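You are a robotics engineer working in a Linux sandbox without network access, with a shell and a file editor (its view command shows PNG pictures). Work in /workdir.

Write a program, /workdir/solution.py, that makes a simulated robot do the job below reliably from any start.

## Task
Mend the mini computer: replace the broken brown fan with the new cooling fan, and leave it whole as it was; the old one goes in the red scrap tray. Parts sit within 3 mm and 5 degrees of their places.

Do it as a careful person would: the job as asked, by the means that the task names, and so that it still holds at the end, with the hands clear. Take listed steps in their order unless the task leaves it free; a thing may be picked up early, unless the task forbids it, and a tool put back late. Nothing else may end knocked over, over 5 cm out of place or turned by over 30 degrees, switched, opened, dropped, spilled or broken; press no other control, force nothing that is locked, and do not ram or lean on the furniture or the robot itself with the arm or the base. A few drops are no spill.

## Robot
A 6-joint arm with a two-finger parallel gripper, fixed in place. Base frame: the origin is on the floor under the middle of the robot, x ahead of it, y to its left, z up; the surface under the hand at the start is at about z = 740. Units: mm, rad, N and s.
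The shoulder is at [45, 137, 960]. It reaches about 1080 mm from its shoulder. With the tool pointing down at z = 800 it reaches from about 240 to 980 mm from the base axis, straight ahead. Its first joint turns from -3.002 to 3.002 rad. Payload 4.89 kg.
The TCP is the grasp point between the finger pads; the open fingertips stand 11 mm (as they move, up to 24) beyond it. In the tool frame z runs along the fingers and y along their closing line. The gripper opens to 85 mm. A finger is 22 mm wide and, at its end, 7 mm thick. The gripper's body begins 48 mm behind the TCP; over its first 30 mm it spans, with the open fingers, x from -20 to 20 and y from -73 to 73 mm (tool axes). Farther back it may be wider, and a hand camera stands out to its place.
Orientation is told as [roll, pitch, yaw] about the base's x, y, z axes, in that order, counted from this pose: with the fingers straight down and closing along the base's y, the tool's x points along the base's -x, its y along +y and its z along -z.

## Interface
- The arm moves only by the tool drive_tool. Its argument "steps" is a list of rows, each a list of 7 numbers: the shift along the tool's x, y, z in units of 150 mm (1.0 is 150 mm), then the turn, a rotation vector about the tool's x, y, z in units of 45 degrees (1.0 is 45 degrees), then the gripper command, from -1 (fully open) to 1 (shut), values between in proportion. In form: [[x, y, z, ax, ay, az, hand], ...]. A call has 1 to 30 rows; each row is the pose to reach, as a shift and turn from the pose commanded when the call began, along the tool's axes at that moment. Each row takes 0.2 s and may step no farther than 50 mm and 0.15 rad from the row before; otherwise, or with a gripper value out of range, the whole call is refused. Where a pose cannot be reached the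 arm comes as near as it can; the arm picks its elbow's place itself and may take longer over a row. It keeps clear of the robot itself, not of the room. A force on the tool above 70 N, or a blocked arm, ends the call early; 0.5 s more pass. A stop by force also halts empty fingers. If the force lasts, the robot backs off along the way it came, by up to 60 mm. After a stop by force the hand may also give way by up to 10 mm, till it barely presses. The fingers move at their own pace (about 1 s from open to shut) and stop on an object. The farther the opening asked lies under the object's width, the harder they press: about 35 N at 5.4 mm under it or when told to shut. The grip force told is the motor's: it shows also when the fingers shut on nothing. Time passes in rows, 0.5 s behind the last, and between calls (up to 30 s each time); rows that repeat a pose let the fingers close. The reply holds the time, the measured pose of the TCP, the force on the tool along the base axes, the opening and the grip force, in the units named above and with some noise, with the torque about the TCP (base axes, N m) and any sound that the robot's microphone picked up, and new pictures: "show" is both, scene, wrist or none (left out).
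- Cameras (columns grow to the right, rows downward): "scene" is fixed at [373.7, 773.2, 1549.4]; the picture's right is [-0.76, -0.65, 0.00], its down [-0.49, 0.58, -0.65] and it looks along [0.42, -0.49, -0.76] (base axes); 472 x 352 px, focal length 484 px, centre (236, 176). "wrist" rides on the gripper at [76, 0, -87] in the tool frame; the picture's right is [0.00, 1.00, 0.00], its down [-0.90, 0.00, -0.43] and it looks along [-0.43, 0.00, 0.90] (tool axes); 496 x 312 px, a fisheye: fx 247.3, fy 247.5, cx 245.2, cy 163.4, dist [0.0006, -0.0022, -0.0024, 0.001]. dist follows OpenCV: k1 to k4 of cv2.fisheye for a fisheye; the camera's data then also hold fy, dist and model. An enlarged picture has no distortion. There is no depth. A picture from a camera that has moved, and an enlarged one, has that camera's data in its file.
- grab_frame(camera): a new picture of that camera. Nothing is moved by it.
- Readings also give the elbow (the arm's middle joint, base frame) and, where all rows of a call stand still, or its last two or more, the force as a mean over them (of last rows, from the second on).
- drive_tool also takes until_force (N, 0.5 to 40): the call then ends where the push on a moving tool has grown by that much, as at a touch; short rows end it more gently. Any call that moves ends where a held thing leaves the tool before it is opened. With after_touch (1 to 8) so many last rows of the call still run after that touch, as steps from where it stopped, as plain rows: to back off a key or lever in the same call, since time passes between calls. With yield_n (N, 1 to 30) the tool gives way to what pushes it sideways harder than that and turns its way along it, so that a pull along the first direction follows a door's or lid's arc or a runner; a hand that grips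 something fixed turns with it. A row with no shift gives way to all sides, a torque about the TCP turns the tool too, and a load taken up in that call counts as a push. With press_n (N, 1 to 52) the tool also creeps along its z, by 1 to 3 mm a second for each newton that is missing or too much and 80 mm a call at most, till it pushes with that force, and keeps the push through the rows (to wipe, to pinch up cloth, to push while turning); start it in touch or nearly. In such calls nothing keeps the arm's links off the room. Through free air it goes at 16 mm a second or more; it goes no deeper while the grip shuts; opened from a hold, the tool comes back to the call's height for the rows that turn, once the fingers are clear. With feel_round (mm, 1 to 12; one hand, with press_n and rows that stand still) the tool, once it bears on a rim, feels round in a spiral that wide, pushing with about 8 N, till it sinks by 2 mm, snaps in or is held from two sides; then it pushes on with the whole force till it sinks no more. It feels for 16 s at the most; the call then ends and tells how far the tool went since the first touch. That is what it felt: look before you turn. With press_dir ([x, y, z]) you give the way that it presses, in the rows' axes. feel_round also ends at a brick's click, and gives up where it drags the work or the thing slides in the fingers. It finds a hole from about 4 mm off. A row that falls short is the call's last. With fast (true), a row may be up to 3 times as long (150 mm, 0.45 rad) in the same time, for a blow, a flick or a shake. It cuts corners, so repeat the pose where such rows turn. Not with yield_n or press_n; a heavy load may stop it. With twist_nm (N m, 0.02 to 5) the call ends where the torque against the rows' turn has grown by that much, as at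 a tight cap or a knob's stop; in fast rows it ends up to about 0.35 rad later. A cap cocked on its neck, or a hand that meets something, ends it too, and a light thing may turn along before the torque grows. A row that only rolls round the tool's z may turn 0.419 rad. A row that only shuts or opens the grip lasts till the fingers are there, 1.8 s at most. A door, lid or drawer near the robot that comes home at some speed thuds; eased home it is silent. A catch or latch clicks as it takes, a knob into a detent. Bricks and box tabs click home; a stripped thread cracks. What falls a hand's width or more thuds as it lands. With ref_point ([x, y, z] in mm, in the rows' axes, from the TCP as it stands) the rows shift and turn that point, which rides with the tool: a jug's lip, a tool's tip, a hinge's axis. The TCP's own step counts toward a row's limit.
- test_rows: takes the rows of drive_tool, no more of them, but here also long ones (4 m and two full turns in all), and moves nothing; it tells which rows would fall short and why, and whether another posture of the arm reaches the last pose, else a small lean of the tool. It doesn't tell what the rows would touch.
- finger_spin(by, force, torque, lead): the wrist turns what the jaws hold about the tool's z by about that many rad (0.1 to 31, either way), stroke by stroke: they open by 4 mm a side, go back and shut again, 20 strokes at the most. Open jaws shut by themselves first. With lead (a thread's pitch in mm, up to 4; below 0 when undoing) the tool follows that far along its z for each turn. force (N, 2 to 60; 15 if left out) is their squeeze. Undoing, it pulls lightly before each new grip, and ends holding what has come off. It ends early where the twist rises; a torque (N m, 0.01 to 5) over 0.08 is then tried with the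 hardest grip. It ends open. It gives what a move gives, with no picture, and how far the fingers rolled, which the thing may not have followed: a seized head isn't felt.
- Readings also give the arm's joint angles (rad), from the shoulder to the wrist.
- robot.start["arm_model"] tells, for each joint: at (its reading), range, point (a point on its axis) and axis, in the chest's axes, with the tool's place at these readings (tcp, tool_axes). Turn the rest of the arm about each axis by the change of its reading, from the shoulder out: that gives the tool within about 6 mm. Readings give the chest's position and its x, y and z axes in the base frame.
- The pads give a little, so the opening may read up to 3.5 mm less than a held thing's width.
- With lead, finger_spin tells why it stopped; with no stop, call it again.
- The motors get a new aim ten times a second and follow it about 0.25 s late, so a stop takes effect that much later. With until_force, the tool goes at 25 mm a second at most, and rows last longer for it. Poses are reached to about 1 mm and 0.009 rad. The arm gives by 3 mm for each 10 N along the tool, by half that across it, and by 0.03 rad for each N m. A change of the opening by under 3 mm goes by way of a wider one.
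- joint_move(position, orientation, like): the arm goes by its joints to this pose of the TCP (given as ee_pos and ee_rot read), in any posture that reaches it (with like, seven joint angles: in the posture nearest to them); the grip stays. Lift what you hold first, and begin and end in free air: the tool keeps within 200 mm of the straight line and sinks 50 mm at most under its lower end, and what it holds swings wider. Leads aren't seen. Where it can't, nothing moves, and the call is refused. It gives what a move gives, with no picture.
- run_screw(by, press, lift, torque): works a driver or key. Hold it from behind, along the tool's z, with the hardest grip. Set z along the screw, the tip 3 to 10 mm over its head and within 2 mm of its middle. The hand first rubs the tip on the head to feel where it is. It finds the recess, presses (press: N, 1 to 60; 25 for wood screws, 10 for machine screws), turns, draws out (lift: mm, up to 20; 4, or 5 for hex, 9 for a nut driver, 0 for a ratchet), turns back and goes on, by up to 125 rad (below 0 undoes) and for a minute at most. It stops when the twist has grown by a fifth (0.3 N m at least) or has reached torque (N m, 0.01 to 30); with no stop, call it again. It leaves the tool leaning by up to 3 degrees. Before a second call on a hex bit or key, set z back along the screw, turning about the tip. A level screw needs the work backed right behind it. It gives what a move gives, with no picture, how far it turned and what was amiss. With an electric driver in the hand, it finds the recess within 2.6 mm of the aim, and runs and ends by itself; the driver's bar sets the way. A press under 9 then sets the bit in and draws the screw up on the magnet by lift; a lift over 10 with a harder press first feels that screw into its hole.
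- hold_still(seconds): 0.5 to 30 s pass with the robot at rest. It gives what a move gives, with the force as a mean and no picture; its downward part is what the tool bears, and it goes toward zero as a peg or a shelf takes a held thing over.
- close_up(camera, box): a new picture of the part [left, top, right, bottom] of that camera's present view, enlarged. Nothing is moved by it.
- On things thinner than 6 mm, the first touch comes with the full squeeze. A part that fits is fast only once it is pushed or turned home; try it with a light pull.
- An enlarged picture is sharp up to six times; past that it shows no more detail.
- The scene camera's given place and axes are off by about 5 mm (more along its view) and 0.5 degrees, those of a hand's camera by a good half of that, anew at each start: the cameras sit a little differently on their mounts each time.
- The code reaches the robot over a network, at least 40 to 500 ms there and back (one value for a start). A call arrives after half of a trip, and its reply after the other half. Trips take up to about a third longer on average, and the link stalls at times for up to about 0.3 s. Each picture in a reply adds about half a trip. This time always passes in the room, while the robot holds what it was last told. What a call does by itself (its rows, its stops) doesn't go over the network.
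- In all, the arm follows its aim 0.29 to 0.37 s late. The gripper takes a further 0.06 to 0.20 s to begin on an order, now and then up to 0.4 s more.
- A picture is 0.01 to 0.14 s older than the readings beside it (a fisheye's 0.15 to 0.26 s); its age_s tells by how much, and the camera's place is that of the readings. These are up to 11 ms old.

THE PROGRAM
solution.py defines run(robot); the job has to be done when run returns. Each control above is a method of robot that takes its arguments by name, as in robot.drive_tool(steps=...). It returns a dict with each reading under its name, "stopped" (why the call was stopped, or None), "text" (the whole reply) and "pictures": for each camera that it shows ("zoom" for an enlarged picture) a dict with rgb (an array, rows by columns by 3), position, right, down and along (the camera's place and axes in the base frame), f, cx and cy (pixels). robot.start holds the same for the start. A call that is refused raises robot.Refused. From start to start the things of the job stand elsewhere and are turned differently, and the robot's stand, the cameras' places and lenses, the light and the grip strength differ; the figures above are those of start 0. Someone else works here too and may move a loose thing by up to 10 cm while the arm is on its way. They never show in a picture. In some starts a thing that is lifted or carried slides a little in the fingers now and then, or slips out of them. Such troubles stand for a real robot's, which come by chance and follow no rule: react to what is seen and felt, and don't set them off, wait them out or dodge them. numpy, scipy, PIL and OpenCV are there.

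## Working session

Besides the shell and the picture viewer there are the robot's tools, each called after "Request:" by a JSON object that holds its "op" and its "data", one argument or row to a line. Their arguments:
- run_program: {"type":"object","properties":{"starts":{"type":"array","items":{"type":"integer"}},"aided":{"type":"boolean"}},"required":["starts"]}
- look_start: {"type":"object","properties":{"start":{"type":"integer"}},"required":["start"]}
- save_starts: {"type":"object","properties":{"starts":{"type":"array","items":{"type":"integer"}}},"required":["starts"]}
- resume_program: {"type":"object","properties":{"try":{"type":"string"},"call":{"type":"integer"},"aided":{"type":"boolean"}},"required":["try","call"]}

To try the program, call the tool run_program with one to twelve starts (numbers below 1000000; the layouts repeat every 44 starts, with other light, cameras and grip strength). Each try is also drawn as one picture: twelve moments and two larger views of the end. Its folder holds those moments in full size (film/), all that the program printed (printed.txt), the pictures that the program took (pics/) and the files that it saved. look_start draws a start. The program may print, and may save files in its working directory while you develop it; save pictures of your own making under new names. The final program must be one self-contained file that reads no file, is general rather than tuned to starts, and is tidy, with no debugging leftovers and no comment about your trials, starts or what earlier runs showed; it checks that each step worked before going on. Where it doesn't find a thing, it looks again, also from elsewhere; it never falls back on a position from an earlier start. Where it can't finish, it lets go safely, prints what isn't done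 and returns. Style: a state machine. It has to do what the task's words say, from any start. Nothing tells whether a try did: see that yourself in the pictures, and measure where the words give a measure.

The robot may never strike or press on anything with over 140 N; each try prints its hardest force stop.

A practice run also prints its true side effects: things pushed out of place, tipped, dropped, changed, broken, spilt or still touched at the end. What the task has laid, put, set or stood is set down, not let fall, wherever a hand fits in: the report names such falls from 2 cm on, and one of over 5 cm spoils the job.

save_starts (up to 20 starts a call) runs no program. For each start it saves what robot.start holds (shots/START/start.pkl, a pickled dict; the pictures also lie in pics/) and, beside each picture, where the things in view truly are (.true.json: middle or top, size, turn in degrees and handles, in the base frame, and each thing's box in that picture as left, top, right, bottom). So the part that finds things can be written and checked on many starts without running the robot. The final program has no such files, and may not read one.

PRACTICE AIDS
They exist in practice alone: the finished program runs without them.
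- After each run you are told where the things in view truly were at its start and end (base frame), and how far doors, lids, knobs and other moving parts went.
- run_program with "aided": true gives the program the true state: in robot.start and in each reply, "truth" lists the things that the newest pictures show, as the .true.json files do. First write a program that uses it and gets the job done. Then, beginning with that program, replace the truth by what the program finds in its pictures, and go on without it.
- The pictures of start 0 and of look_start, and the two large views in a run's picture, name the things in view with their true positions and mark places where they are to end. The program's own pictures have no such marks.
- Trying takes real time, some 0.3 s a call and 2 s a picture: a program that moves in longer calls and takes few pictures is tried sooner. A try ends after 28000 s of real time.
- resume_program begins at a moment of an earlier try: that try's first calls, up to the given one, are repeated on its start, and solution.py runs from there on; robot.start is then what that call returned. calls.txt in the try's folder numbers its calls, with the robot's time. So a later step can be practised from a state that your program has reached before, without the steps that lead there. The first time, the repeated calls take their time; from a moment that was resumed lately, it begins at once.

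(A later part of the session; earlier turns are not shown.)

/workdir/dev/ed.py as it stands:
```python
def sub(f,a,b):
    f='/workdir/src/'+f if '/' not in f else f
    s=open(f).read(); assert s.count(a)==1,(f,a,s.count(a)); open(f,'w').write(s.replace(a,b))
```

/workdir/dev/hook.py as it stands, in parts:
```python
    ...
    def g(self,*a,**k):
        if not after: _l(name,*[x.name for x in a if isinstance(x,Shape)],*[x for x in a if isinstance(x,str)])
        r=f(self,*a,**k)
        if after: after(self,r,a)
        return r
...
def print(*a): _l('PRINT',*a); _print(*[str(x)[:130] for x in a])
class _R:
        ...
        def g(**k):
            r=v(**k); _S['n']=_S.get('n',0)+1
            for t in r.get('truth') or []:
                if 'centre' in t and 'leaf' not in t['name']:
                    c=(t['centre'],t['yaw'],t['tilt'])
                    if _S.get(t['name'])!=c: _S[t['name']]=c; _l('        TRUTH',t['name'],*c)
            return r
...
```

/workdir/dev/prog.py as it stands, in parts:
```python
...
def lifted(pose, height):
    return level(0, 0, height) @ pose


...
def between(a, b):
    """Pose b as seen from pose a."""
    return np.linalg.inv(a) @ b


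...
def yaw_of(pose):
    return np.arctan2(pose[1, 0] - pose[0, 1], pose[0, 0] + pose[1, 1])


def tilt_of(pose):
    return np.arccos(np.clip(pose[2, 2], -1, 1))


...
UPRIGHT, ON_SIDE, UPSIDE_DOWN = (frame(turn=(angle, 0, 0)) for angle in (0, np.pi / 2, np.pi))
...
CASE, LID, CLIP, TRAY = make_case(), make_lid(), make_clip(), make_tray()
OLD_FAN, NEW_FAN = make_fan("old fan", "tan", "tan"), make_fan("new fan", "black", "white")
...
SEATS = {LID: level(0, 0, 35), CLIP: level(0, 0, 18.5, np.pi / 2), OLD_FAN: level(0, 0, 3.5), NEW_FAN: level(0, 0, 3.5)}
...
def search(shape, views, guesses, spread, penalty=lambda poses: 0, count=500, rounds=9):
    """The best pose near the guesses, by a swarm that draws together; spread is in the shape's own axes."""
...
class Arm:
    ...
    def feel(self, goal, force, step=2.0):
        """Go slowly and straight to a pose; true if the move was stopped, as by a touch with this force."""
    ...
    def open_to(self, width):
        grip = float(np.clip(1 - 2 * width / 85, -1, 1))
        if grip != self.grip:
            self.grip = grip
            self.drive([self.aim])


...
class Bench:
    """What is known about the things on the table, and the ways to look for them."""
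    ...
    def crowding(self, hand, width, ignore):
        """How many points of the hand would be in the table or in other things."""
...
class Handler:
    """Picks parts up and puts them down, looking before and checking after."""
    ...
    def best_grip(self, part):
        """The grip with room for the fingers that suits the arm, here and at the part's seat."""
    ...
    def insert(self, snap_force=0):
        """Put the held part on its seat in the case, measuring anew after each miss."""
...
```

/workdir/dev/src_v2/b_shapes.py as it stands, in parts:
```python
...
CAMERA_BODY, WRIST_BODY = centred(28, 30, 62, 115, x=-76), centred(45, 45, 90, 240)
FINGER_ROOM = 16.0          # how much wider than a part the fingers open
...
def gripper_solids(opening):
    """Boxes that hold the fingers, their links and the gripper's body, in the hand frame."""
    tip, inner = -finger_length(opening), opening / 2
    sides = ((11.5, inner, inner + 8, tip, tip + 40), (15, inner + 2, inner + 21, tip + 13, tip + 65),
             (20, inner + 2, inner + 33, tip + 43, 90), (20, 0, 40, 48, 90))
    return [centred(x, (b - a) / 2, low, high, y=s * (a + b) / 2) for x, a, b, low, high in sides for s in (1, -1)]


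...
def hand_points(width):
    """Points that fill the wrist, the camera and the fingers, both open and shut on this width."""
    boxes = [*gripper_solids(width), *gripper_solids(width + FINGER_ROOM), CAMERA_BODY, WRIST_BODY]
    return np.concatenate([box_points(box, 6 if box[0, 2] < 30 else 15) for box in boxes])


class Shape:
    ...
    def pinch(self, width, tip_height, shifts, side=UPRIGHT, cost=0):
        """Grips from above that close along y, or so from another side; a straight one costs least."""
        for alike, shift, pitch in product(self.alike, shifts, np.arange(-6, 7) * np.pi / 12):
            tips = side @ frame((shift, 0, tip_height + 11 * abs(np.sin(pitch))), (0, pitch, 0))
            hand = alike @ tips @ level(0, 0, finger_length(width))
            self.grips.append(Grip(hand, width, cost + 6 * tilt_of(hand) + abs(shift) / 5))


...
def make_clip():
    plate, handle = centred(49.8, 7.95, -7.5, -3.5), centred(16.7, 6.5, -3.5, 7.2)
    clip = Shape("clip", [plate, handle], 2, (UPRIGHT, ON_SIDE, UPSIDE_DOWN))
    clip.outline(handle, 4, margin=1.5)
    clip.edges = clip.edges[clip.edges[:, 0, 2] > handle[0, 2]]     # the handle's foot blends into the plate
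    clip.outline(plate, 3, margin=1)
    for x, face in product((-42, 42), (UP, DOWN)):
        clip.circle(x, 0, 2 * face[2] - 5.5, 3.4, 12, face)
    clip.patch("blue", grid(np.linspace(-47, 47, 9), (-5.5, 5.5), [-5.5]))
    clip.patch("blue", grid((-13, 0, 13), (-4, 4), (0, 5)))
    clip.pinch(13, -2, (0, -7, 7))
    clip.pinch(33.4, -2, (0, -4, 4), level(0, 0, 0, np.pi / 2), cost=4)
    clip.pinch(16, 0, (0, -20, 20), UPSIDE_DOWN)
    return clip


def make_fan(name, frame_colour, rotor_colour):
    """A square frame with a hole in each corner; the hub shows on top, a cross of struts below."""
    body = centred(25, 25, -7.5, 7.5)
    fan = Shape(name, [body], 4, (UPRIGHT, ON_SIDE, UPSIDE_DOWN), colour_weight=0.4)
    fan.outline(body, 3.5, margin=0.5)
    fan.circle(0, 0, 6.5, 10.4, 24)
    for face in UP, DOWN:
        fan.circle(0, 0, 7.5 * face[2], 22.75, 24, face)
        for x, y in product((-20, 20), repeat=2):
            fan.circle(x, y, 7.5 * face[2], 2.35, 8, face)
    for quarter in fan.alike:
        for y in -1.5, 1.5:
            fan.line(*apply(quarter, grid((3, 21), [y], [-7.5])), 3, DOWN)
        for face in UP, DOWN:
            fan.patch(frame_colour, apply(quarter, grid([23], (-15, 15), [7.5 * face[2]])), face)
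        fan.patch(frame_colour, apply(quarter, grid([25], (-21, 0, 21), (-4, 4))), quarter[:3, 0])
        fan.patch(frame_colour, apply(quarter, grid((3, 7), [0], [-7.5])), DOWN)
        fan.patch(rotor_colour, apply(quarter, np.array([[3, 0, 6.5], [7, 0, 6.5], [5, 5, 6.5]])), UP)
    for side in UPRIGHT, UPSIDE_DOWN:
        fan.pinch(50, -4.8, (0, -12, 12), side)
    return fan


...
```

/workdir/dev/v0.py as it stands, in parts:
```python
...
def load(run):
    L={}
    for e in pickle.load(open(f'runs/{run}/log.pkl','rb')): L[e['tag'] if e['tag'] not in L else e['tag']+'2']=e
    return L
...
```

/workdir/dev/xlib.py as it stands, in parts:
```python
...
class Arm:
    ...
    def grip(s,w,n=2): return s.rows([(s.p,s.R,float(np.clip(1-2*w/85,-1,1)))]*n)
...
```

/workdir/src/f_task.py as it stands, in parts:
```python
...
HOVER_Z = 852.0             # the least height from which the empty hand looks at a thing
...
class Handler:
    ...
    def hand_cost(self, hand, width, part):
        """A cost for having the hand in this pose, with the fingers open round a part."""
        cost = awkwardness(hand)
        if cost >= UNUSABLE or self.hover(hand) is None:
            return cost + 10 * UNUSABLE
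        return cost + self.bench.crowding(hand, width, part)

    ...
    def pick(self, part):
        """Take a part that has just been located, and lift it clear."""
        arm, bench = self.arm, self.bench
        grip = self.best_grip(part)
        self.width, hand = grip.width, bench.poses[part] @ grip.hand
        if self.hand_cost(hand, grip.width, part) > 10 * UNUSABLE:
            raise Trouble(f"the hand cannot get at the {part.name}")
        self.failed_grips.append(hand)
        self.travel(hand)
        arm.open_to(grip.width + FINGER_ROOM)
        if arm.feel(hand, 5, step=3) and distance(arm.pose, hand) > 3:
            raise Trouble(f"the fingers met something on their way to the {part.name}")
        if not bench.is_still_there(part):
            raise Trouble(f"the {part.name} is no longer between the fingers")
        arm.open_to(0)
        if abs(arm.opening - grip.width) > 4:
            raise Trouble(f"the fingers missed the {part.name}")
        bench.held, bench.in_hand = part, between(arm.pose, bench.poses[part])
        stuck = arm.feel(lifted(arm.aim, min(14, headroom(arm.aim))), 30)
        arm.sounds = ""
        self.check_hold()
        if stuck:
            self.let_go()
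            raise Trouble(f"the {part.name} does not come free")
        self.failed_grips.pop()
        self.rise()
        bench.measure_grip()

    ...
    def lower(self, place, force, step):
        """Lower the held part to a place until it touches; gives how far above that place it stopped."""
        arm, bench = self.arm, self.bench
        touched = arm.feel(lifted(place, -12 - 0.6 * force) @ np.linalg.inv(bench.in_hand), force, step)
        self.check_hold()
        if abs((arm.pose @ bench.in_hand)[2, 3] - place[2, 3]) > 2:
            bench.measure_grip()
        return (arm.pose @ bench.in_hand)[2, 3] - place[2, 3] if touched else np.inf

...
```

```bash
cd /workdir && grep -B48 -A22 "PRINT.*cannot be set down" runs/025_start11/log.txt | grep -v attitude | cut -c1-175
```

```text
 320.9 c117       drive   621.8  543.1  856.5 yaw   54.6 tilt 12.0 err [-0.5  0.2 -0.4] F [0.7, 1.0, -0.4] o 29.0  
 324.6 c118       drive   624.1  549.4  822.8 yaw   54.6 tilt 12.0 err [-0.3 -0.5  0.7] F [0.1, 0.7, 0.6] o 29.0  
 324.6 c119    fit#29 clip   627.2  557.1  788.7 yaw   56.7 tilt 34.3 q 0.84 e0.81 6d
 324.6 c120         TRUTH blue fan clip [627.0, 557.0, 789.0] -35.0 34
 327.9 c120       drive   624.0  549.2  821.6 yaw   54.6 tilt 12.0 err [-0.4 -0.7 -0.5] F [0.0, -1.4, -0.2] o 13.4  
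 327.9 c121         TRUTH blue fan clip [627.0, 558.0, 804.0] -35.0 34
 330.7 c121       drive   624.2  549.9  836.3 yaw   54.6 tilt 12.0 err [-0.2 -0.   0.2] F [-0.9, -0.2, 0.0] o 13.4  
 330.7 c122         TRUTH blue fan clip [628.0, 559.0, 851.0] -35.0 34
 333.2 c122       drive   624.9  550.5  883.2 yaw   54.6 tilt 12.0 err [0.5 0.6 0.7] F [-0.2, -0.1, 0.6] o 13.4  
 333.2 c123    fit#30 clip   628.1  559.2  845.0 yaw   57.5 tilt 47.6 q 0.83 e0.80 6d
 333.2 c123   in hand True [  1.3  -0.2 -39.3] [-1.2 58.9  0.9]
 333.2 c123 park
 333.2 c124         TRUTH blue fan clip [628.0, 559.0, 865.0] -35.0 34
 336.5 c124       drive   624.7  550.5  896.8 yaw   54.6 tilt 12.0 err [0.3 0.6 0.5] F [-0.3, 0.2, -0.5] o 13.4  
 336.5 c125         TRUTH blue fan clip [442.0, 532.0, 839.0] -45.0 1
 340.9 c125       drive   424.3  513.9  861.0 yaw   45.0 tilt 45.8 err [ 0.4 -0.4 -0.2] F [-0.2, 0.6, 0.0] o 13.4  
 340.9 c126    fit#31 clip   445.5  535.7  834.4 yaw   45.2 tilt 13.4 q 0.71 e0.67 6d
 340.9 c126   in hand True [  2.1   0.5 -40.4] [-1.  59.1  0.7]
 340.9 c127         TRUTH blue fan clip [496.0, 585.0, 749.0] -45.0 1
 349.3 c127       drive   478.5  567.6  770.8 yaw   45.2 tilt 45.9 err [-0.2 -0.5 -0.1] F [0.2, -0.7, -0.7] o 12.5  
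 349.3 c128    fit#32 clip   500.2  590.2  744.2 yaw   45.3 tilt 13.3 q 0.76 e0.75 6d
 349.3 c128   in hand True [  2.7   0.8 -41. ] [-1.  59.1  0.7]
 349.3 c128   lower -> inf
 349.3 c129         TRUTH blue fan clip [497.0, 586.0, 840.0] -45.0 1
 353.4 c129       drive   479.3  568.2  862.1 yaw   45.2 tilt 45.9 err [0.6 0.1 0.8] F [-0.4, -0.1, -0.6] o 12.5  
 353.4 c130         TRUTH blue fan clip [331.0, 439.0, 841.0] -45.0 1
 358.1 c130       drive   313.4  421.2  862.6 yaw   45.0 tilt 45.9 err [ 0.3 -0.8  1.1] F [0.4, -0.1, 1.1] o 12.5  
 358.1 c131    fit#33 clip   337.7  446.7  835.2 yaw   45.3 tilt 13.7 q 0.67 e0.63 6d
 358.1 c131   in hand True [  4.8   0.8 -44.4] [-1.1 59.5  0.8]
 358.1 c132         TRUTH blue fan clip [384.0, 492.0, 750.0] -45.0 1
 366.6 c132       drive   365.5  474.4  771.5 yaw   44.9 tilt 46.3 err [-0.1  0.  -0.2] F [0.7, -0.6, 0.0] o 12.5  
 366.6 c133    fit#34 clip   392.7  502.9  743.1 yaw   45.8 tilt 12.9 q 0.83 e0.84 6d
 366.6 c133   in hand True [  6.7   0.9 -48.1] [-0.7 59.1  1.2]
 366.6 c133   lower -> inf
 366.6 c134         TRUTH blue fan clip [383.0, 491.0, 841.0] -45.0 1
 370.7 c134       drive   365.2  472.8  862.7 yaw   44.9 tilt 46.3 err [-0.4 -1.6 -0.2] F [0.1, 0.7, 0.0] o 12.5  
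 370.7 c135         TRUTH blue fan clip [325.0, 573.0, 841.0] -45.0 1
 374.0 c135       drive   307.5  555.7  862.6 yaw   45.1 tilt 45.8 err [-0.1 -0.6 -1. ] F [-0.1, -0.9, -0.8] o 12.5  
 374.0 c136    fit#35 clip   331.8  580.9  834.9 yaw   45.4 tilt 13.4 q 0.76 e0.75 6d
 374.0 c136   in hand True [  4.5   0.5 -44.4] [-0.8 59.2  0.7]
 374.0 c137         TRUTH blue fan clip [384.0, 632.0, 751.0] -45.0 1
 382.3 c137       drive   366.0  614.2  772.8 yaw   45.5 tilt 45.8 err [ 0.2 -0.5  0.7] F [-0.6, 0.0, -0.4] o 12.5  
 382.3 c138    fit#36 clip   387.2  636.4  745.9 yaw   46.5 tilt 13.4 q 0.75 e0.77 6d
 382.3 c138   in hand True [  2.1   0.4 -40.7] [-0.4 59.2  1.2]
 382.3 c138   lower -> inf
 382.3 c139         TRUTH blue fan clip [383.0, 632.0, 839.0] -45.0 1
 386.6 c139       drive   365.1  614.2  860.6 yaw   45.5 tilt 45.8 err [-0.7 -0.5 -1.1] F [0.7, -0.2, 0.2] o 12.5  
 386.6 c139   TROUBLE the clip cannot be set down
 386.6 c139 PRINT Trouble with the step to take the fan clip off: the clip cannot be set down
 386.6 c139 recover
 386.6 c139 park
 386.6 c140         TRUTH blue fan clip [321.0, 710.0, 839.0] -46.0 1
 389.6 c140       drive   302.8  692.7  861.2 yaw   44.9 tilt 45.7 err [-0.5  0.  -0.6] F [0.4, 0.5, -0.9] o 12.5  
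 389.6 c141    fit#37 clip   324.6  715.2  834.3 yaw   45.5 tilt 13.5 q 0.70 e0.69 6d
 389.6 c141   in hand True [  2.7   0.5 -41.2] [-0.1 59.2  0.7]
 389.6 c142         TRUTH blue fan clip [376.0, 765.0, 750.0] -45.0 1
 397.9 c142       drive   358.3  747.2  771.4 yaw   45.6 tilt 45.7 err [ 0.1 -0.2  0.1] F [-0.4, -0.1, 0.3] o 12.5  
 397.9 c143    fit#38 clip   383.0  773.2  742.5 yaw   45.9 tilt 13.6 q 0.79 e0.81 6d
 397.9 c143   in hand True [  4.3   0.9 -45.8] [-0.2 59.3  0.8]
 397.9 c143   lower -> inf
 397.9 c144         TRUTH blue fan clip [377.0, 766.0, 842.0] -45.0 1
 402.3 c144       drive   358.6  747.8  863.8 yaw   45.6 tilt 45.7 err [ 0.4  0.4 -0.1] F [0.5, 0.6, 0.6] o 12.5  
 402.3 c145         TRUTH blue fan clip [428.0, 667.0, 840.0] -46.0 1
 405.7 c145       drive   409.8  649.4  862.4 yaw   45.0 tilt 45.8 err [-0.1  0.7 -1.4] F [-0.2, -0.3, -0.9] o 12.5  
 405.7 c146    fit#39 clip   435.5  676.7  832.4 yaw   46.2 tilt 14.4 q 0.84 e0.87 6d
 405.7 c146   in hand True [  4.6   1.2 -47.8] [ 0.5 60.2  1.1]
 405.7 c147         TRUTH blue fan clip [482.0, 720.0, 753.0] -46.0 2
 414.0 c147       drive   463.8  702.2  774.3 yaw   44.9 tilt 46.7 err [ 0.2 -0.6  0.3] F [0.9, 0.0, -0.1] o 12.5  
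 414.0 c148    fit#40 clip   495.4  734.1  748.2 yaw   45.5 tilt 13.4 q 0.81 e0.79 6d
 414.0 c148   in hand True [ 11.8   1.  -50.6] [ 0.7 60.1  0.9]
 414.0 c148   lower -> inf
```

```bash
cd /workdir && awk '$1>317 && $1<400' runs/025_start14/log.txt | grep -v attitude | cut -c1-185 | head -50; ls runs/025_start14/pics | sed -n 1,200p | tr '\n' ' ' | cut -c1-1500
```

```text
 317.1 c114       drive   754.3  399.3 1020.1 yaw -100.1 tilt  0.1 err [-0.6 -0.   0.1] F [-0.2, 0.8, 0.5] o 66.2  
 317.1 c115    fit#30 old fan   746.1  360.7  777.6 yaw  176.6 tilt 67.0 q 0.80 FALLEN 25.0 10s
 317.1 c115 locate tray
 332.5 c116       drive   762.1  183.1  852.2 yaw  -25.6 tilt  0.3 err [-0.  -0.3  0.2] F [0.3, -0.2, 0.5] o 66.2  
 332.5 c117    fit#31 tray   762.1  183.5  752.5 yaw   64.5 tilt  0.0 q 0.90 e0.86 
 332.5 c117 pick old fan
 332.5 c117   grip w 50 rel tilt 60   745.9  362.9  811.5 yaw   86.9 tilt  7.0 cost 34.9
 339.5 c118       drive   745.4  367.7  852.3 yaw   86.9 tilt  7.0 err [-0.4 -0.2  0.3] F [0.1, 0.1, -0.3] o 66.2  
 343.4 c119       drive   745.5  362.8  811.6 yaw   86.9 tilt  7.0 err [-0.4 -0.1  0.1] F [0.0, 0.0, 0.0] o 66.2  
 343.4 c120    fit#32 old fan   746.7  360.5  779.0 yaw   -6.1 tilt 65.6 q 0.95 e0.92 6d
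 343.4 c121         TRUTH mini computer case [699.0, 413.0, 770.0] -4.0 0
 343.4 c121         TRUTH broken brown fan [747.0, 360.0, 778.0] -4.0 67
 350.6 c121       drive   748.8  362.2  814.0 yaw   86.3 tilt  6.9 err [ 2.9 -0.7  2.5] F [7.5, 0.4, 2.3] o 53.3  
 350.6 c122         TRUTH mini computer case [696.0, 413.0, 774.0] -3.0 3
 350.6 c122         TRUTH broken brown fan [743.0, 362.0, 787.0] -4.0 67
 353.3 c122       drive   744.8  363.7  822.6 yaw   86.7 tilt  6.8 err [-1.1  0.8 -2.9] F [-1.7, 2.8, -6.8] o 53.5  
 353.3 c123         TRUTH mini computer case [716.0, 405.0, 770.0] 0.0 0
 353.3 c123         TRUTH broken brown fan [743.0, 360.0, 839.0] -3.0 67
 356.4 c123       drive   745.4  362.6  878.3 yaw   86.9 tilt  7.0 err [-0.5 -0.3 -0.1] F [1.1, 0.0, 0.1] o 50.9  
 356.4 c124    fit#33 old fan   742.3  357.5  841.6 yaw   -1.8 tilt 73.3 q 0.24 e0.20 6d
 356.4 c124   in hand False [  2.7   3.2 -36.3] [-46.8  46.7 -80.2]
 356.4 c124   TROUBLE the old fan hangs askew and has to be taken anew
 356.4 c124 PRINT Trouble with the step to put the old fan in the tray: the old fan hangs askew and has to be taken anew
 356.4 c124 recover
 356.4 c124 park
 356.4 c125         TRUTH broken brown fan [626.0, 236.0, 829.0] -39.0 15
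 362.3 c125       drive   607.0  212.7  853.9 yaw   44.8 tilt 45.6 err [-0.2 -0.   1. ] F [0.3, 0.1, 0.3] o 50.9  
 362.3 c126    fit#34 old fan   619.6  232.6  830.5 yaw  -46.5 tilt 16.5 q 0.51 e0.40 6d
 362.3 c126   in hand False [  2.7   3.2 -36.3] [-46.8  46.7 -80.2]
 362.3 c127         TRUTH broken brown fan [679.0, 289.0, 748.0] -40.0 2
 370.5 c127       drive   657.9  264.8  769.0 yaw   45.0 tilt 46.2 err [-4.6 -3.3  6.5] F [0.4, 0.1, 0.7] o 50.5  stopped in row 30: the force on the tool changed by as much as was ask
 370.5 c128    fit#35 old fan   674.8  286.3  746.2 yaw  -43.1 tilt  8.9 q 0.74 e0.64 6d
 370.5 c128   in hand True [  2.4   3.4 -35.4] [-41.1  44.4 -81. ]
 370.5 c128   lower -> -7.3
 370.5 c128 let_go
 370.5 c129         TRUTH broken brown fan [679.0, 289.0, 747.0] -40.0 0
 373.3 c129       drive   657.5  264.5  767.9 yaw   44.8 tilt 45.8 err [-1.1  0.4 -1.1] F [0.5, 0.1, -0.7] o 66.1  
 375.7 c130       drive   645.6  251.2  785.2 yaw   44.8 tilt 45.8 err [-0.3 -0.2 -1.2] F [0.4, 0.6, -1.2] o 66.1  
 377.0 c131 let_go
 379.5 c132       drive   632.8  238.4  802.9 yaw   44.8 tilt 45.8 err [-0.2 -0.1  0.3] F [-1.3, -0.1, 0.5] o 66.1  
 381.0 c133 scrap_old_fan
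 381.0 c133 locate old fan
 383.0 c134       drive   632.2  238.2  852.2 yaw   44.8 tilt 45.8 err [-0.6 -0.2  0.2] F [-0.3, -0.2, 0.3] o 66.1  
 383.0 c134 study old fan
 387.9 c135       drive   662.2  283.6  935.7 yaw  -29.2 tilt 22.8 err [ 0.1  0.2 -0.3] F [-0.2, 0.4, -0.4] o 66.1  
 392.8 c136       drive   691.9  328.6 1019.8 yaw -103.9 tilt  0.2 err [ 0.5  0.3 -0.2] F [-0.5, 0.6, 0.0] o 66.1  
 399.8 c138       drive   641.6  280.7 1020.5 yaw   13.8 tilt  0.1 err [0.4 0.2 0.5] F [-0.7, 0.0, -0.6] o 66.1  
000_scene.json 000_scene.png 000_wrist.json 000_wrist.png 001_scene.json 001_scene.png 002_zoom.json 002_zoom.png 003_zoom.json 003_zoom.png 004_zoom.json 004_zoom.png 007_wrist.json 007_wrist.png 008_zoom.json 008_zoom.png 009_zoom.json 009_zoom.png 010_zoom.json 010_zoom.png 013_wrist.json 013_wrist.png 015_wrist.json 015_wrist.png 018_zoom.json 018_zoom.png 021_zoom.json 021_zoom.png 023_zoom.json 023_zoom.png 026_zoom.json 026_zoom.png 030_zoom.json 030_zoom.png 035_zoom.json 035_zoom.png 038_zoom.json 038_zoom.png 046_zoom.json 046_zoom.png 049_zoom.json 049_zoom.png 050_zoom.json 050_zoom.png 054_zoom.json 054_zoom.png 059_zoom.json 059_zoom.png 062_zoom.json 062_zoom.png 070_zoom.json 070_zoom.png 073_zoom.json 073_zoom.png 076_zoom.json 076_zoom.png 082_zoom.json 082_zoom.png 087_zoom.json 087_zoom.png 089_scene.json 089_scene.png 099_zoom.json 099_zoom.png 101_zoom.json 101_zoom.png 104_zoom.json 104_zoom.png 107_zoom.json 107_zoom.png 109_zoom.json 109_zoom.png 112_zoom.json 112_zoom.png 115_zoom.json 115_zoom.png 119_zoom.json 119_zoom.png 123_zoom.json 123_zoom.png 126_scene.json 126_scene.png 135_zoom.json 135_zoom.png 137_zoom.json 137_zoom.png 140_zoom.json 140_zoom.png 142_zoom.json 142_zoom.png 145_zoom.json 145_zoom.png 147_zoom.json 147_zoom.png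 150_zoom.json 150_zoom.png 153_zoom.json 153_zoom.png 158_zoom.json 158_zoom.png 160_zoom.json 160_zoom.png 163_zoom.json 163_zoom.png 173_zoom.json 173_zoom.png 175_zoom.json 175_zoom.png 177_zoom.json 177_zoom.png
```

```bash
cd /workdir && cat dev/tl.py | head -30; cat > dev/landed.py <<'E'
# poses in which dropped parts lay in the case, with the outcome of the first pick
import sys,glob,re,pickle; sys.path.insert(0,'dev')
import numpy as np
out=[]
for d in sorted(glob.glob('runs/0*')):
    try: F=pickle.load(open(d+'/fits.pkl','rb')); L=open(d+'/log.txt').read().split('\n')
    except Exception: continue
    case=None; seen=[]
    for i,l in enumerate(L):
        m=re.search(r'fit#(\d+) ([a-z ]+?) +[-\d].* q (\S+)',l)
        if not m: continue
        k=int(m[1])
        if k>=len(F): continue
        f=F[k]
        if m[2]=='case' and float(m[3])>.72: case=f[3]
        if 'FALLEN 25' in l and case is not None and m[2]!='lid' and float(m[3])>.6:
            p=np.linalg.inv(case)@f[3]
            if abs(p[0,3])<85 and abs(p[1,3])<75 and not any(n==m[2] and np.linalg.norm(q[:3,3]-p[:3,3])<13 for n,q in seen):
                seen.append((m[2],p))
                nxt=next((x for x in L[i+1:] if 'TROUBLE' in x or 'in hand' in x),'')
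                out.append((d[5:],m[2],case,f[3],nxt.split('TROUBLE')[-1][:32] if 'TROUBLE' in nxt else 'ok'))
pickle.dump(out,open('dev/landed.pkl','wb')); print(len(out))
E
python3 dev/landed.py
```

```text
import sys,pickle,time; sys.path.insert(0,'dev')
exec(''.join(open(f'src/{n}.py').read() for n in ('a_head','b_shapes','c_vision')))
from v0 import load
FL=np.diag([-1.,1,-1])
NAME={'lid':'vented lid','clip':'blue fan clip','old fan':'broken brown fan','new fan':'cooling fan','tray':'red scrap tray','case':'mini computer case'}
def hand(e):
    T=np.eye(4); T[:3,:3]=e['ee'][1]@FL; T[:3,3]=e['ee'][0]; return T
def truth(e,sh):
    t=e['truth'][NAME[sh.name]]; return level(*t['centre'],np.radians(t['yaw'])+(np.pi/2 if sh is CLIP else 0))
def tabcol(e):
    v=View(e['P']); p=grid(range(400,850,10),range(-200,600,10),[740]); _,at,c=v.spot(p); return np.median(v.rgb[at][c],0)
def mk(e,mount,tb,extra=()):
    return View(e['P'],mount,tb,[(hand(e),b) for b in gripper_solids(e['o'])]+list(extra))
def draw(v,sh,pose,txt=''):
    im=v.picture['rgb'][:,:,::-1].copy(); im[~v.clear]=im[~v.clear]//2+[60,0,60]
    px,at,cl,al,fa=v.outline(sh,pose); s=cl&fa
    d=np.rint(np.arctan2(al[:,1],al[:,0])*8/np.pi).astype(int)%8; D=v.edge_distance[(d,*at)]
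    for p,dd in zip(px[s],D[s]): cv2.circle(im,tuple(np.rint(p*8).clip(-1e5,1e5).astype(int).tolist()),10,(0,255,0) if dd<1.6 else (0,0,255),-1,cv2.LINE_AA,3)
    cv2.putText(im,txt,(3,14),0,0.5,(0,255,255),1); return im
def sheet(ims,cols,sc=1,out='dev/s.png'):
    ims=[cv2.resize(i,None,fx=sc,fy=sc,interpolation=cv2.INTER_AREA) for i in ims]
    h=max(i.shape[0] for i in ims); w=max(i.shape[1] for i in ims)
    S=np.zeros(((len(ims)+cols-1)//cols*h,cols*w,3),np.uint8)
    for k,im in enumerate(ims): S[k//cols*h:k//cols*h+im.shape[0],k%cols*w:k%cols*w+im.shape[1]]=im
    cv2.imwrite(out,S)
def cal(L):
    tb=tabcol(L['survey']); vs=[mk(L[t],np.eye(4),tb) for t in ('lidA','lidB','vented lid')]
    g=truth(L['lidA'],LID)@level(4,-3,0,.05)
    F=[fit(LID,[v],g,(6,6,3,.005,.005,.06)) for v in vs]
    m,lid,r=calibrate(vs,[f[0] for f in F])
45
```

```bash
cd /workdir && cat > dev/g3.py <<'E'
import sys,pickle,time; sys.path.insert(0,'dev')
exec(''.join(open(f'src/{n}.py').read() for n in ('a_head','b_shapes','c_vision','d_arm','e_bench','f_task')))
SH={s.name:s for s in (CASE,LID,CLIP,TRAY,OLD_FAN,NEW_FAN)}
def handler(case,part,pose):
    h=Handler.__new__(Handler); b=Bench.__new__(Bench); h.bench=b; b.held=None; b.poses={CASE:case,part:pose}
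    if part is CLIP: b.poses[OLD_FAN]=case@SEATS[OLD_FAN]
    h.seats={p:[s] for p,s in SEATS.items()}; h.seats[NEW_FAN]=[SEATS[NEW_FAN]@a for a in NEW_FAN.alike]; h.failed_grips=[]
    return h
if __name__=='__main__':
  for d,n,case,pose,res in pickle.load(open('dev/landed.pkl','rb')):
    part=SH[n]
    if part is OLD_FAN and tilt_of(pose)>np.pi/2: pose=pose@UPSIDE_DOWN
    h=handler(case,part,pose); t=time.time(); g=h.best_grip(part); t=time.time()-t
    p=between(case,pose); hand=pose@g.hand
    cr=h.bench.crowding(hand,*( (g,) if False else (g.width,) if len(g)==3 else (g.width,g.opening)),part)
    print('%-12s %-7s'%(d,n),np.round(p[:3,3]).astype(int),'yaw %4.0f tilt %3.0f'%(np.degrees(yaw_of(p)),np.degrees(tilt_of(p))),'| crowd %3d w %4.1f'%(cr,g.width),'' if len(g)==3 else 'o %2.0f'%g.opening,'lean %2.0f rel %3.0f cost %4.1f'%(np.degrees(tilt_of(hand)),np.degrees(tilt_of(g.hand)),g.cost),'%.1fs'%t,res)
E
python3 dev/g3.py
```

```text
017_start20  old fan [ 13 -68  37] yaw  -78 tilt   0 | crowd   0 w 50.0  lean  0 rel   0 cost  0.0 0.1s ok
017_start20  clip    [-40  -6  -9] yaw  -91 tilt  84 | crowd   0 w 33.4  lean  9 rel  75 cost 12.7 0.0s ok
017_start24  clip    [18 -2 18] yaw   90 tilt   2 | crowd   0 w 13.0  lean  2 rel   0 cost  0.0 0.1s ok
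017_start24  new fan [ 77 -42  37] yaw -168 tilt   0 | crowd   0 w 50.0  lean  0 rel   0 cost  0.0 0.1s ok
017_start25  clip    [-18 -29  28] yaw   90 tilt  13 | crowd   0 w 13.0  lean  3 rel  15 cost  1.6 0.1s ok
017_start25  new fan [39 -6  2] yaw   11 tilt 158 | crowd   0 w 50.0  lean 23 rel 135 cost 14.1 0.2s ok
017_start25  new fan [ 50 -24  -2] yaw   90 tilt  12 | crowd  63 w 50.0  lean 19 rel  15 cost  1.6 0.1s ok
017_start26  clip    [ 12 -67  36] yaw  161 tilt   4 | crowd   0 w 13.0  lean  4 rel   0 cost  0.0 0.1s ok
017_start26  clip    [ 22 -37   7] yaw  156 tilt  51 | crowd  10 w 33.4  lean 21 rel  60 cost 11.1 0.1s ok
018_start30  clip    [-65  -9  -8] yaw  -90 tilt   0 | crowd   0 w 33.4  lean 15 rel  15 cost  6.4 0.1s ok
018_start30  clip    [-16  -5  18] yaw  -90 tilt   0 | crowd   0 w 33.4  lean  0 rel   0 cost  4.8 0.1s ok
018_start31  old fan [ 79 -55  36] yaw  -93 tilt   0 | crowd   0 w 50.0  lean  0 rel   0 cost  2.4 0.1s ok
018_start31  clip    [18 16 17] yaw -170 tilt  97 | crowd   0 w 33.4  lean 37 rel  60 cost 11.1 0.0s ok
018_start32  old fan [38 -5  2] yaw    8 tilt  23 | crowd   0 w 50.0  lean  8 rel  15 cost  1.6 0.1s ok
018_start32  new fan [37 -1  3] yaw   90 tilt  25 | crowd   0 w 50.0  lean 25 rel   0 cost  0.0 0.1s ok
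018_start33  old fan [0 1 3] yaw   89 tilt   0 | crowd   0 w 50.0  lean  0 rel   0 cost  0.0 0.1s ok
018_start33  old fan [50  6 -2] yaw  180 tilt  13 | crowd   0 w 50.0  lean  2 rel  15 cost  1.6 0.1s ok
018_start34  new fan [45 21  2] yaw  -87 tilt  21 | crowd  33 w 50.0  lean  9 rel  30 cost  5.5 0.2s ok
018_start35  old fan [ 52 -11   4] yaw  -90 tilt  40 | crowd  11 w 50.0  lean 25 rel  15 cost  4.0 0.1s ok
018_start37  clip    [ -9 -18  18] yaw -127 tilt   5 | crowd   0 w 13.0  lean  5 rel   0 cost  1.4 0.1s ok
018_start39  new fan [6 3 8] yaw  180 tilt  13 | crowd   0 w 50.0  lean  2 rel  15 cost  4.0 0.1s ok
018_start40  clip    [  8 -42  31] yaw   90 tilt  15 | crowd   0 w 13.0  lean 15 rel   0 cost  0.0 0.1s ok
018_start43  clip    [-37  -9   1] yaw   88 tilt  11 | crowd   0 w 33.4  lean  4 rel  15 cost  6.4 0.1s ok
025_start11  clip    [-57 -36  19] yaw   94 tilt  34 | crowd   5 w 13.0  lean 12 rel  45 cost  6.1 0.1s ok
025_start14  old fan [ 4 -8  9] yaw -177 tilt  13 | crowd   0 w 50.0  lean 13 rel   0 cost  0.0 0.1s ok
025_start14  old fan [ 48 -49   8] yaw  180 tilt  67 | crowd  33 w 50.0  lean  7 rel  60 cost  8.7 0.1s ok
025_start14  new fan [0 1 3] yaw   90 tilt   0 | crowd   0 w 50.0  lean  0 rel   0 cost  0.0 0.1s ok
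025_start19  clip    [ 0  0 19] yaw  -91 tilt   1 | crowd   0 w 13.0  lean  1 rel   0 cost  0.0 0.1s  the held thing left the tool
025_start19  clip    [ 26 -34  18] yaw -116 tilt  34 | crowd   0 w 13.0  lean 15 rel  30 cost  3.1 0.1s ok
025_start2   new fan [ 58 -50  36] yaw   71 tilt   0 | crowd   1 w 50.0  lean  0 rel   0 cost  0.0 0.1s ok
025_start2   clip    [-58  -2  -9] yaw  -90 tilt   0 | crowd   0 w 33.4  lean  0 rel   0 cost  4.0 0.1s  the clip is no longer between t
025_start2   clip    [-42   0  -9] yaw   91 tilt  19 | crowd   0 w 33.4  lean  4 rel  15 cost  6.4 0.1s ok
025_start23  clip    [52  0 -7] yaw  -91 tilt  98 | crowd   6 w 33.4  lean  8 rel  90 cost 14.2 0.0s ok
025_start23  old fan [-1  2  2] yaw   91 tilt   0 | crowd   0 w 50.0  lean  0 rel   0 cost  0.0 0.1s ok
025_start29  new fan [-10   5   7] yaw -117 tilt  12 | crowd   4 w 50.0  lean 19 rel  15 cost  1.6 0.1s ok
025_start31  old fan [ 31 -24   4] yaw  -91 tilt  41 | crowd  44 w 50.0  lean  5 rel  45 cost  7.1 0.1s  the fingers met something on th
025_start34  new fan [40 19  6] yaw  -90 tilt  90 | crowd   5 w 50.0  lean 15 rel  75 cost 10.3 0.1s ok
025_start34  new fan [64 13 11] yaw  -96 tilt  90 | crowd   0 w 50.0  lean  0 rel  90 cost 11.8 0.1s ok
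025_start36  clip    [ 0  0 20] yaw  -91 tilt   0 | crowd   0 w 13.0  lean  0 rel   0 cost  0.0 0.1s ok
025_start39  new fan [8 0 8] yaw  -96 tilt  14 | crowd   4 w 50.0  lean 22 rel  15 cost  1.6 0.1s ok
025_start5   clip    [ 40  -3 -12] yaw  128 tilt 179 | crowd 140 w 16.0  lean 15 rel 165 cost 21.3 0.1s  the fingers met something on th
025_start5   clip    [38  6 -1] yaw  -84 tilt   9 | crowd   0 w 33.4  lean  6 rel  15 cost  6.4 0.1s  the fingers missed the clip
025_start5   clip    [ 40  16 -12] yaw  136 tilt 180 | crowd  73 w 16.0  lean 15 rel 165 cost 21.3 0.1s ok
025_start8   clip    [ 15 -36  29] yaw   89 tilt  14 | crowd   0 w 13.0  lean 14 rel   0 cost  0.0 0.1s ok
025_start8   new fan [32 14  6] yaw -154 tilt 157 | crowd   2 w 50.0  lean 20 rel 150 cost 15.7 0.2s ok
```

```bash
cd /workdir && grep -n "FINGER_ROOM\|hand_points\|\.width\|crowding\|hand_cost" src/*.py | cut -c1-170; echo; python3 - <<'E'
import glob,re,collections
C=collections.Counter()
for f in sorted(glob.glob('/workdir/runs/0[12]*/log.txt')):
    L=open(f).read().split('\n')
    for i,l in enumerate(L):
        if ' pick ' in l:
            ds=[x for x in L[i+1:i+40] if ' drive ' in x or 'in hand' in x or 'TROUBLE' in x]
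            for j,x in enumerate(ds):
                if 'TROUBLE' in x: break
                if 'in hand' in x:
                    if j>=3: C[(l.split(' pick ')[1],round(float(re.search(r' o (\S+)',ds[j-3])[1])))]+=1
                    break
print(sorted(C.items()))
E
```

```text
src/b_shapes.py:6:FINGER_ROOM = 16.0          # how much wider than a part the fingers open
src/b_shapes.py:24:def hand_points(width):
src/b_shapes.py:26:    boxes = [*gripper_solids(width), *gripper_solids(width + FINGER_ROOM), CAMERA_BODY, WRIST_BODY]
src/e_bench.py:164:    def crowding(self, hand, width, ignore):
src/e_bench.py:166:        points = apply(hand, hand_points(width))
src/f_task.py:26:        self.width = 0.0
src/f_task.py:33:        points, least = hand_points(40), HOVER_Z
src/f_task.py:64:        if part is None or abs(self.arm.opening - self.width) < 4:
src/f_task.py:74:    def hand_cost(self, hand, width, part):
src/f_task.py:79:        return cost + self.bench.crowding(hand, width, part)
src/f_task.py:89:            return grip.cost + self.hand_cost(hand, grip.width, part) + min(later, 20) / 2 + 4 * failures
src/f_task.py:124:        self.width, hand = grip.width, bench.poses[part] @ grip.hand
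src/f_task.py:125:        if self.hand_cost(hand, grip.width, part) > 10 * UNUSABLE:
src/f_task.py:129:        arm.open_to(grip.width + FINGER_ROOM)
src/f_task.py:135:        if abs(arm.opening - grip.width) > 4:
src/f_task.py:158:        best = min(places, key=lambda place: 8 * tilt_of(place) + self.hand_cost(place @ to_hand, self.width, part))
src/f_task.py:176:        arm.open_to(self.width + FINGER_ROOM)

[(('clip', 12), 7), (('clip', 13), 189), (('clip', 14), 3), (('clip', 16), 2), (('clip', 34), 16), (('lid', 40), 196), (('new fan', 50), 114), (('old fan', 50), 113), (('old fan', 53), 1)]
```

```bash
cd /workdir && rm -rf dev/src_v3 && cp -r src dev/src_v3 && python3 - <<'E'
import sys; sys.path.insert(0,'dev')
from ed import sub
sub('b_shapes.py','''FINGER_ROOM = 16.0          # how much wider than a part the fingers open
Grip = namedtuple("Grip", "hand width cost")
''','''FINGER_ROOMS = 16.0, 7.0    # how much wider than a part the fingers open: as a rule, and in a tight place
Grip = namedtuple("Grip", "hand width opening cost")
''')
sub('b_shapes.py','''def hand_points(width):
    """Points that fill the wrist, the camera and the fingers, both open and shut on this width."""
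    boxes = [*gripper_solids(width), *gripper_solids(width + FINGER_ROOM), CAMERA_BODY, WRIST_BODY]
''','''def hand_points(width, opening):
    """Points that fill the wrist, the camera and the fingers, both open and shut on this width."""
    boxes = [*gripper_solids(width), *gripper_solids(opening), CAMERA_BODY, WRIST_BODY]
''')
sub('b_shapes.py','''a straight one costs least."""
        for alike, shift, pitch in product(self.alike, shifts, np.arange(-6, 7) * np.pi / 12):
''','''a straight, roomy one costs least."""
        for alike, shift, pitch, room in product(self.alike, shifts, np.arange(-6, 7) * np.pi / 12, FINGER_ROOMS):
''')
sub('b_shapes.py','''            self.grips.append(Grip(hand, width, cost + 6 * tilt_of(hand) + abs(shift) / 5))
''','''            drawbacks = 6 * tilt_of(hand) + abs(shift) / 5 + (FINGER_ROOMS[0] - room) / 2
            self.grips.append(Grip(hand, width, width + room, cost + drawbacks))
''')
sub('b_shapes.py','clip.pinch(16, 0, (0, -20, 20), UPSIDE_DOWN)','clip.pinch(16, 0, (0, -20, 20, -42, 42), UPSIDE_DOWN)')
sub('b_shapes.py','fan.pinch(50, -4.8, (0, -12, 12), side)','fan.pinch(50, -4.8, (0, -12, 12, -19, 19), side)')
sub('e_bench.py','''    def crowding(self, hand, width, ignore):''','''    def crowding(self, hand, grip, ignore):''')
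sub('e_bench.py','hand_points(width))','hand_points(grip.width, grip.opening))')
sub('f_task.py','''        self.width = 0.0
''','''        self.grip = LID.grips[0]        # the grip in use, or last used
''')
sub('f_task.py','hand_points(40), HOVER_Z','hand_points(40, 56), HOVER_Z')
sub('f_task.py','self.arm.opening - self.width) < 4','self.arm.opening - self.grip.width) < 4')
sub('f_task.py','def hand_cost(self, hand, width, part):','def hand_cost(self, hand, grip, part):')
sub('f_task.py','self.bench.crowding(hand, width, part)','self.bench.crowding(hand, grip, part)')
sub('f_task.py','self.hand_cost(hand, grip.width, part) + min','self.hand_cost(hand, grip, part) + min')
sub('f_task.py','''        grip = self.best_grip(part)
        self.width, hand = grip.width, bench.poses[part] @ grip.hand
        if self.hand_cost(hand, grip.width, part) >''','''        grip = self.grip = self.best_grip(part)
        hand = bench.poses[part] @ grip.hand
        if self.hand_cost(hand, grip, part) >''')
sub('f_task.py','arm.open_to(grip.width + FINGER_ROOM)','arm.open_to(grip.opening)')
sub('f_task.py','if abs(arm.opening - grip.width) > 4:','if not -4 < arm.opening - grip.width < 2:')
sub('f_task.py','self.hand_cost(place @ to_hand, self.width, part)','self.hand_cost(place @ to_hand, self.grip, part)')
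sub('f_task.py','arm.open_to(self.width + FINGER_ROOM)','arm.open_to(self.grip.opening)')
sub('f_task.py','''        touched = arm.feel(lifted(place, -12 - 0.6 * force) @ np.linalg.inv(bench.in_hand), force, step)
''','''        goals = (lifted(place, -depth) @ np.linalg.inv(bench.in_hand) for depth in (12 + 0.6 * force, 40))
        touched = any(arm.feel(goal, force, step) for goal in goals)
''')
E
sed -i 's/cr=h.bench.crowding.*/cr=h.bench.crowding(hand,g,part)/' dev/g3.py; python3 dev/g3.py
```

```text
017_start20  old fan [ 13 -68  37] yaw  -78 tilt   0 | crowd   0 w 50.0 o 66 lean  0 rel   0 cost  0.0 0.2s ok
017_start20  clip    [-40  -6  -9] yaw  -91 tilt  84 | crowd   0 w 33.4 o 49 lean  9 rel  75 cost 12.7 0.1s ok
017_start24  clip    [18 -2 18] yaw   90 tilt   2 | crowd   0 w 13.0 o 29 lean  2 rel   0 cost  0.0 0.1s ok
017_start24  new fan [ 77 -42  37] yaw -168 tilt   0 | crowd   0 w 50.0 o 66 lean  0 rel   0 cost  0.0 0.4s ok
017_start25  clip    [-18 -29  28] yaw   90 tilt  13 | crowd   0 w 13.0 o 29 lean  3 rel  15 cost  1.6 0.1s ok
017_start25  new fan [39 -6  2] yaw   11 tilt 158 | crowd   0 w 50.0 o 66 lean 23 rel 135 cost 14.1 0.5s ok
017_start25  new fan [ 50 -24  -2] yaw   90 tilt  12 | crowd  63 w 50.0 o 66 lean 19 rel  15 cost  1.6 0.5s ok
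017_start26  clip    [ 12 -67  36] yaw  161 tilt   4 | crowd   0 w 13.0 o 29 lean  4 rel   0 cost  0.0 0.1s ok
017_start26  clip    [ 22 -37   7] yaw  156 tilt  51 | crowd   1 w 33.4 o 40 lean 21 rel  60 cost 15.6 0.2s ok
018_start30  clip    [-65  -9  -8] yaw  -90 tilt   0 | crowd   0 w 33.4 o 49 lean 15 rel  15 cost  6.4 0.2s ok
018_start30  clip    [-16  -5  18] yaw  -90 tilt   0 | crowd   0 w 33.4 o 49 lean  0 rel   0 cost  4.8 0.1s ok
018_start31  old fan [ 79 -55  36] yaw  -93 tilt   0 | crowd   0 w 50.0 o 66 lean  0 rel   0 cost  2.4 0.3s ok
018_start31  clip    [18 16 17] yaw -170 tilt  97 | crowd   0 w 33.4 o 49 lean 37 rel  60 cost 11.1 0.0s ok
018_start32  old fan [38 -5  2] yaw    8 tilt  23 | crowd   0 w 50.0 o 66 lean  8 rel  15 cost  1.6 0.3s ok
018_start32  new fan [37 -1  3] yaw   90 tilt  25 | crowd   0 w 50.0 o 66 lean 25 rel   0 cost  0.0 0.5s ok
018_start33  old fan [0 1 3] yaw   89 tilt   0 | crowd   0 w 50.0 o 66 lean  0 rel   0 cost  0.0 0.3s ok
018_start33  old fan [50  6 -2] yaw  180 tilt  13 | crowd   0 w 50.0 o 66 lean  2 rel  15 cost  1.6 0.3s ok
018_start34  new fan [45 21  2] yaw  -87 tilt  21 | crowd  24 w 50.0 o 66 lean  9 rel  30 cost  6.9 0.5s ok
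018_start35  old fan [ 52 -11   4] yaw  -90 tilt  40 | crowd   0 w 50.0 o 57 lean 25 rel  15 cost  6.1 0.3s ok
018_start37  clip    [ -9 -18  18] yaw -127 tilt   5 | crowd   0 w 13.0 o 29 lean  5 rel   0 cost  1.4 0.1s ok
018_start39  new fan [6 3 8] yaw  180 tilt  13 | crowd   0 w 50.0 o 66 lean  2 rel  15 cost  4.0 0.5s ok
018_start40  clip    [  8 -42  31] yaw   90 tilt  15 | crowd   0 w 13.0 o 29 lean 15 rel   0 cost  0.0 0.2s ok
018_start43  clip    [-37  -9   1] yaw   88 tilt  11 | crowd   0 w 33.4 o 49 lean  4 rel  15 cost  6.4 0.1s ok
025_start11  clip    [-57 -36  19] yaw   94 tilt  34 | crowd   1 w 13.0 o 20 lean  5 rel  30 cost  9.0 0.1s ok
025_start14  old fan [ 4 -8  9] yaw -177 tilt  13 | crowd   0 w 50.0 o 66 lean 13 rel   0 cost  0.0 0.3s ok
025_start14  old fan [ 48 -49   8] yaw  180 tilt  67 | crowd  18 w 50.0 o 66 lean 22 rel  45 cost  8.5 0.2s ok
025_start14  new fan [0 1 3] yaw   90 tilt   0 | crowd   0 w 50.0 o 66 lean  0 rel   0 cost  0.0 0.5s ok
025_start19  clip    [ 0  0 19] yaw  -91 tilt   1 | crowd   0 w 13.0 o 29 lean  1 rel   0 cost  0.0 0.2s  the held thing left the tool
025_start19  clip    [ 26 -34  18] yaw -116 tilt  34 | crowd   0 w 13.0 o 29 lean 15 rel  30 cost  3.1 0.2s ok
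025_start2   new fan [ 58 -50  36] yaw   71 tilt   0 | crowd   1 w 50.0 o 66 lean  0 rel   0 cost  0.0 0.4s ok
025_start2   clip    [-58  -2  -9] yaw  -90 tilt   0 | crowd   0 w 33.4 o 49 lean  0 rel   0 cost  4.0 0.2s  the clip is no longer between t
025_start2   clip    [-42   0  -9] yaw   91 tilt  19 | crowd   0 w 33.4 o 49 lean  4 rel  15 cost  6.4 0.2s ok
025_start23  clip    [52  0 -7] yaw  -91 tilt  98 | crowd   6 w 33.4 o 49 lean  8 rel  90 cost 14.2 0.1s ok
025_start23  old fan [-1  2  2] yaw   91 tilt   0 | crowd   0 w 50.0 o 66 lean  0 rel   0 cost  0.0 0.3s ok
025_start29  new fan [-10   5   7] yaw -117 tilt  12 | crowd   4 w 50.0 o 66 lean 19 rel  15 cost  1.6 0.5s ok
025_start31  old fan [ 31 -24   4] yaw  -91 tilt  41 | crowd  16 w 50.0 o 57 lean  5 rel  45 cost 13.0 0.3s  the fingers met something on th
025_start34  new fan [40 19  6] yaw  -90 tilt  90 | crowd   0 w 50.0 o 66 lean  0 rel  90 cost 13.2 0.3s ok
025_start34  new fan [64 13 11] yaw  -96 tilt  90 | crowd   0 w 50.0 o 66 lean  0 rel  90 cost 11.8 0.3s ok
025_start36  clip    [ 0  0 20] yaw  -91 tilt   0 | crowd   0 w 13.0 o 29 lean  0 rel   0 cost  0.0 0.1s ok
025_start39  new fan [8 0 8] yaw  -96 tilt  14 | crowd   0 w 50.0 o 66 lean  2 rel  15 cost  5.4 0.5s ok
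025_start5   clip    [ 40  -3 -12] yaw  128 tilt 179 | crowd  36 w 16.0 o 23 lean 15 rel 165 cost 30.2 0.2s  the fingers met something on th
025_start5   clip    [38  6 -1] yaw  -84 tilt   9 | crowd   0 w 33.4 o 49 lean  6 rel  15 cost  6.4 0.2s  the fingers missed the clip
025_start5   clip    [ 40  16 -12] yaw  136 tilt 180 | crowd  58 w 16.0 o 23 lean 15 rel 165 cost 25.8 0.2s ok
025_start8   clip    [ 15 -36  29] yaw   89 tilt  14 | crowd   0 w 13.0 o 29 lean 14 rel   0 cost  0.0 0.2s ok
025_start8   new fan [32 14  6] yaw -154 tilt 157 | crowd   2 w 50.0 o 66 lean 20 rel 150 cost 15.7 0.5s ok
```

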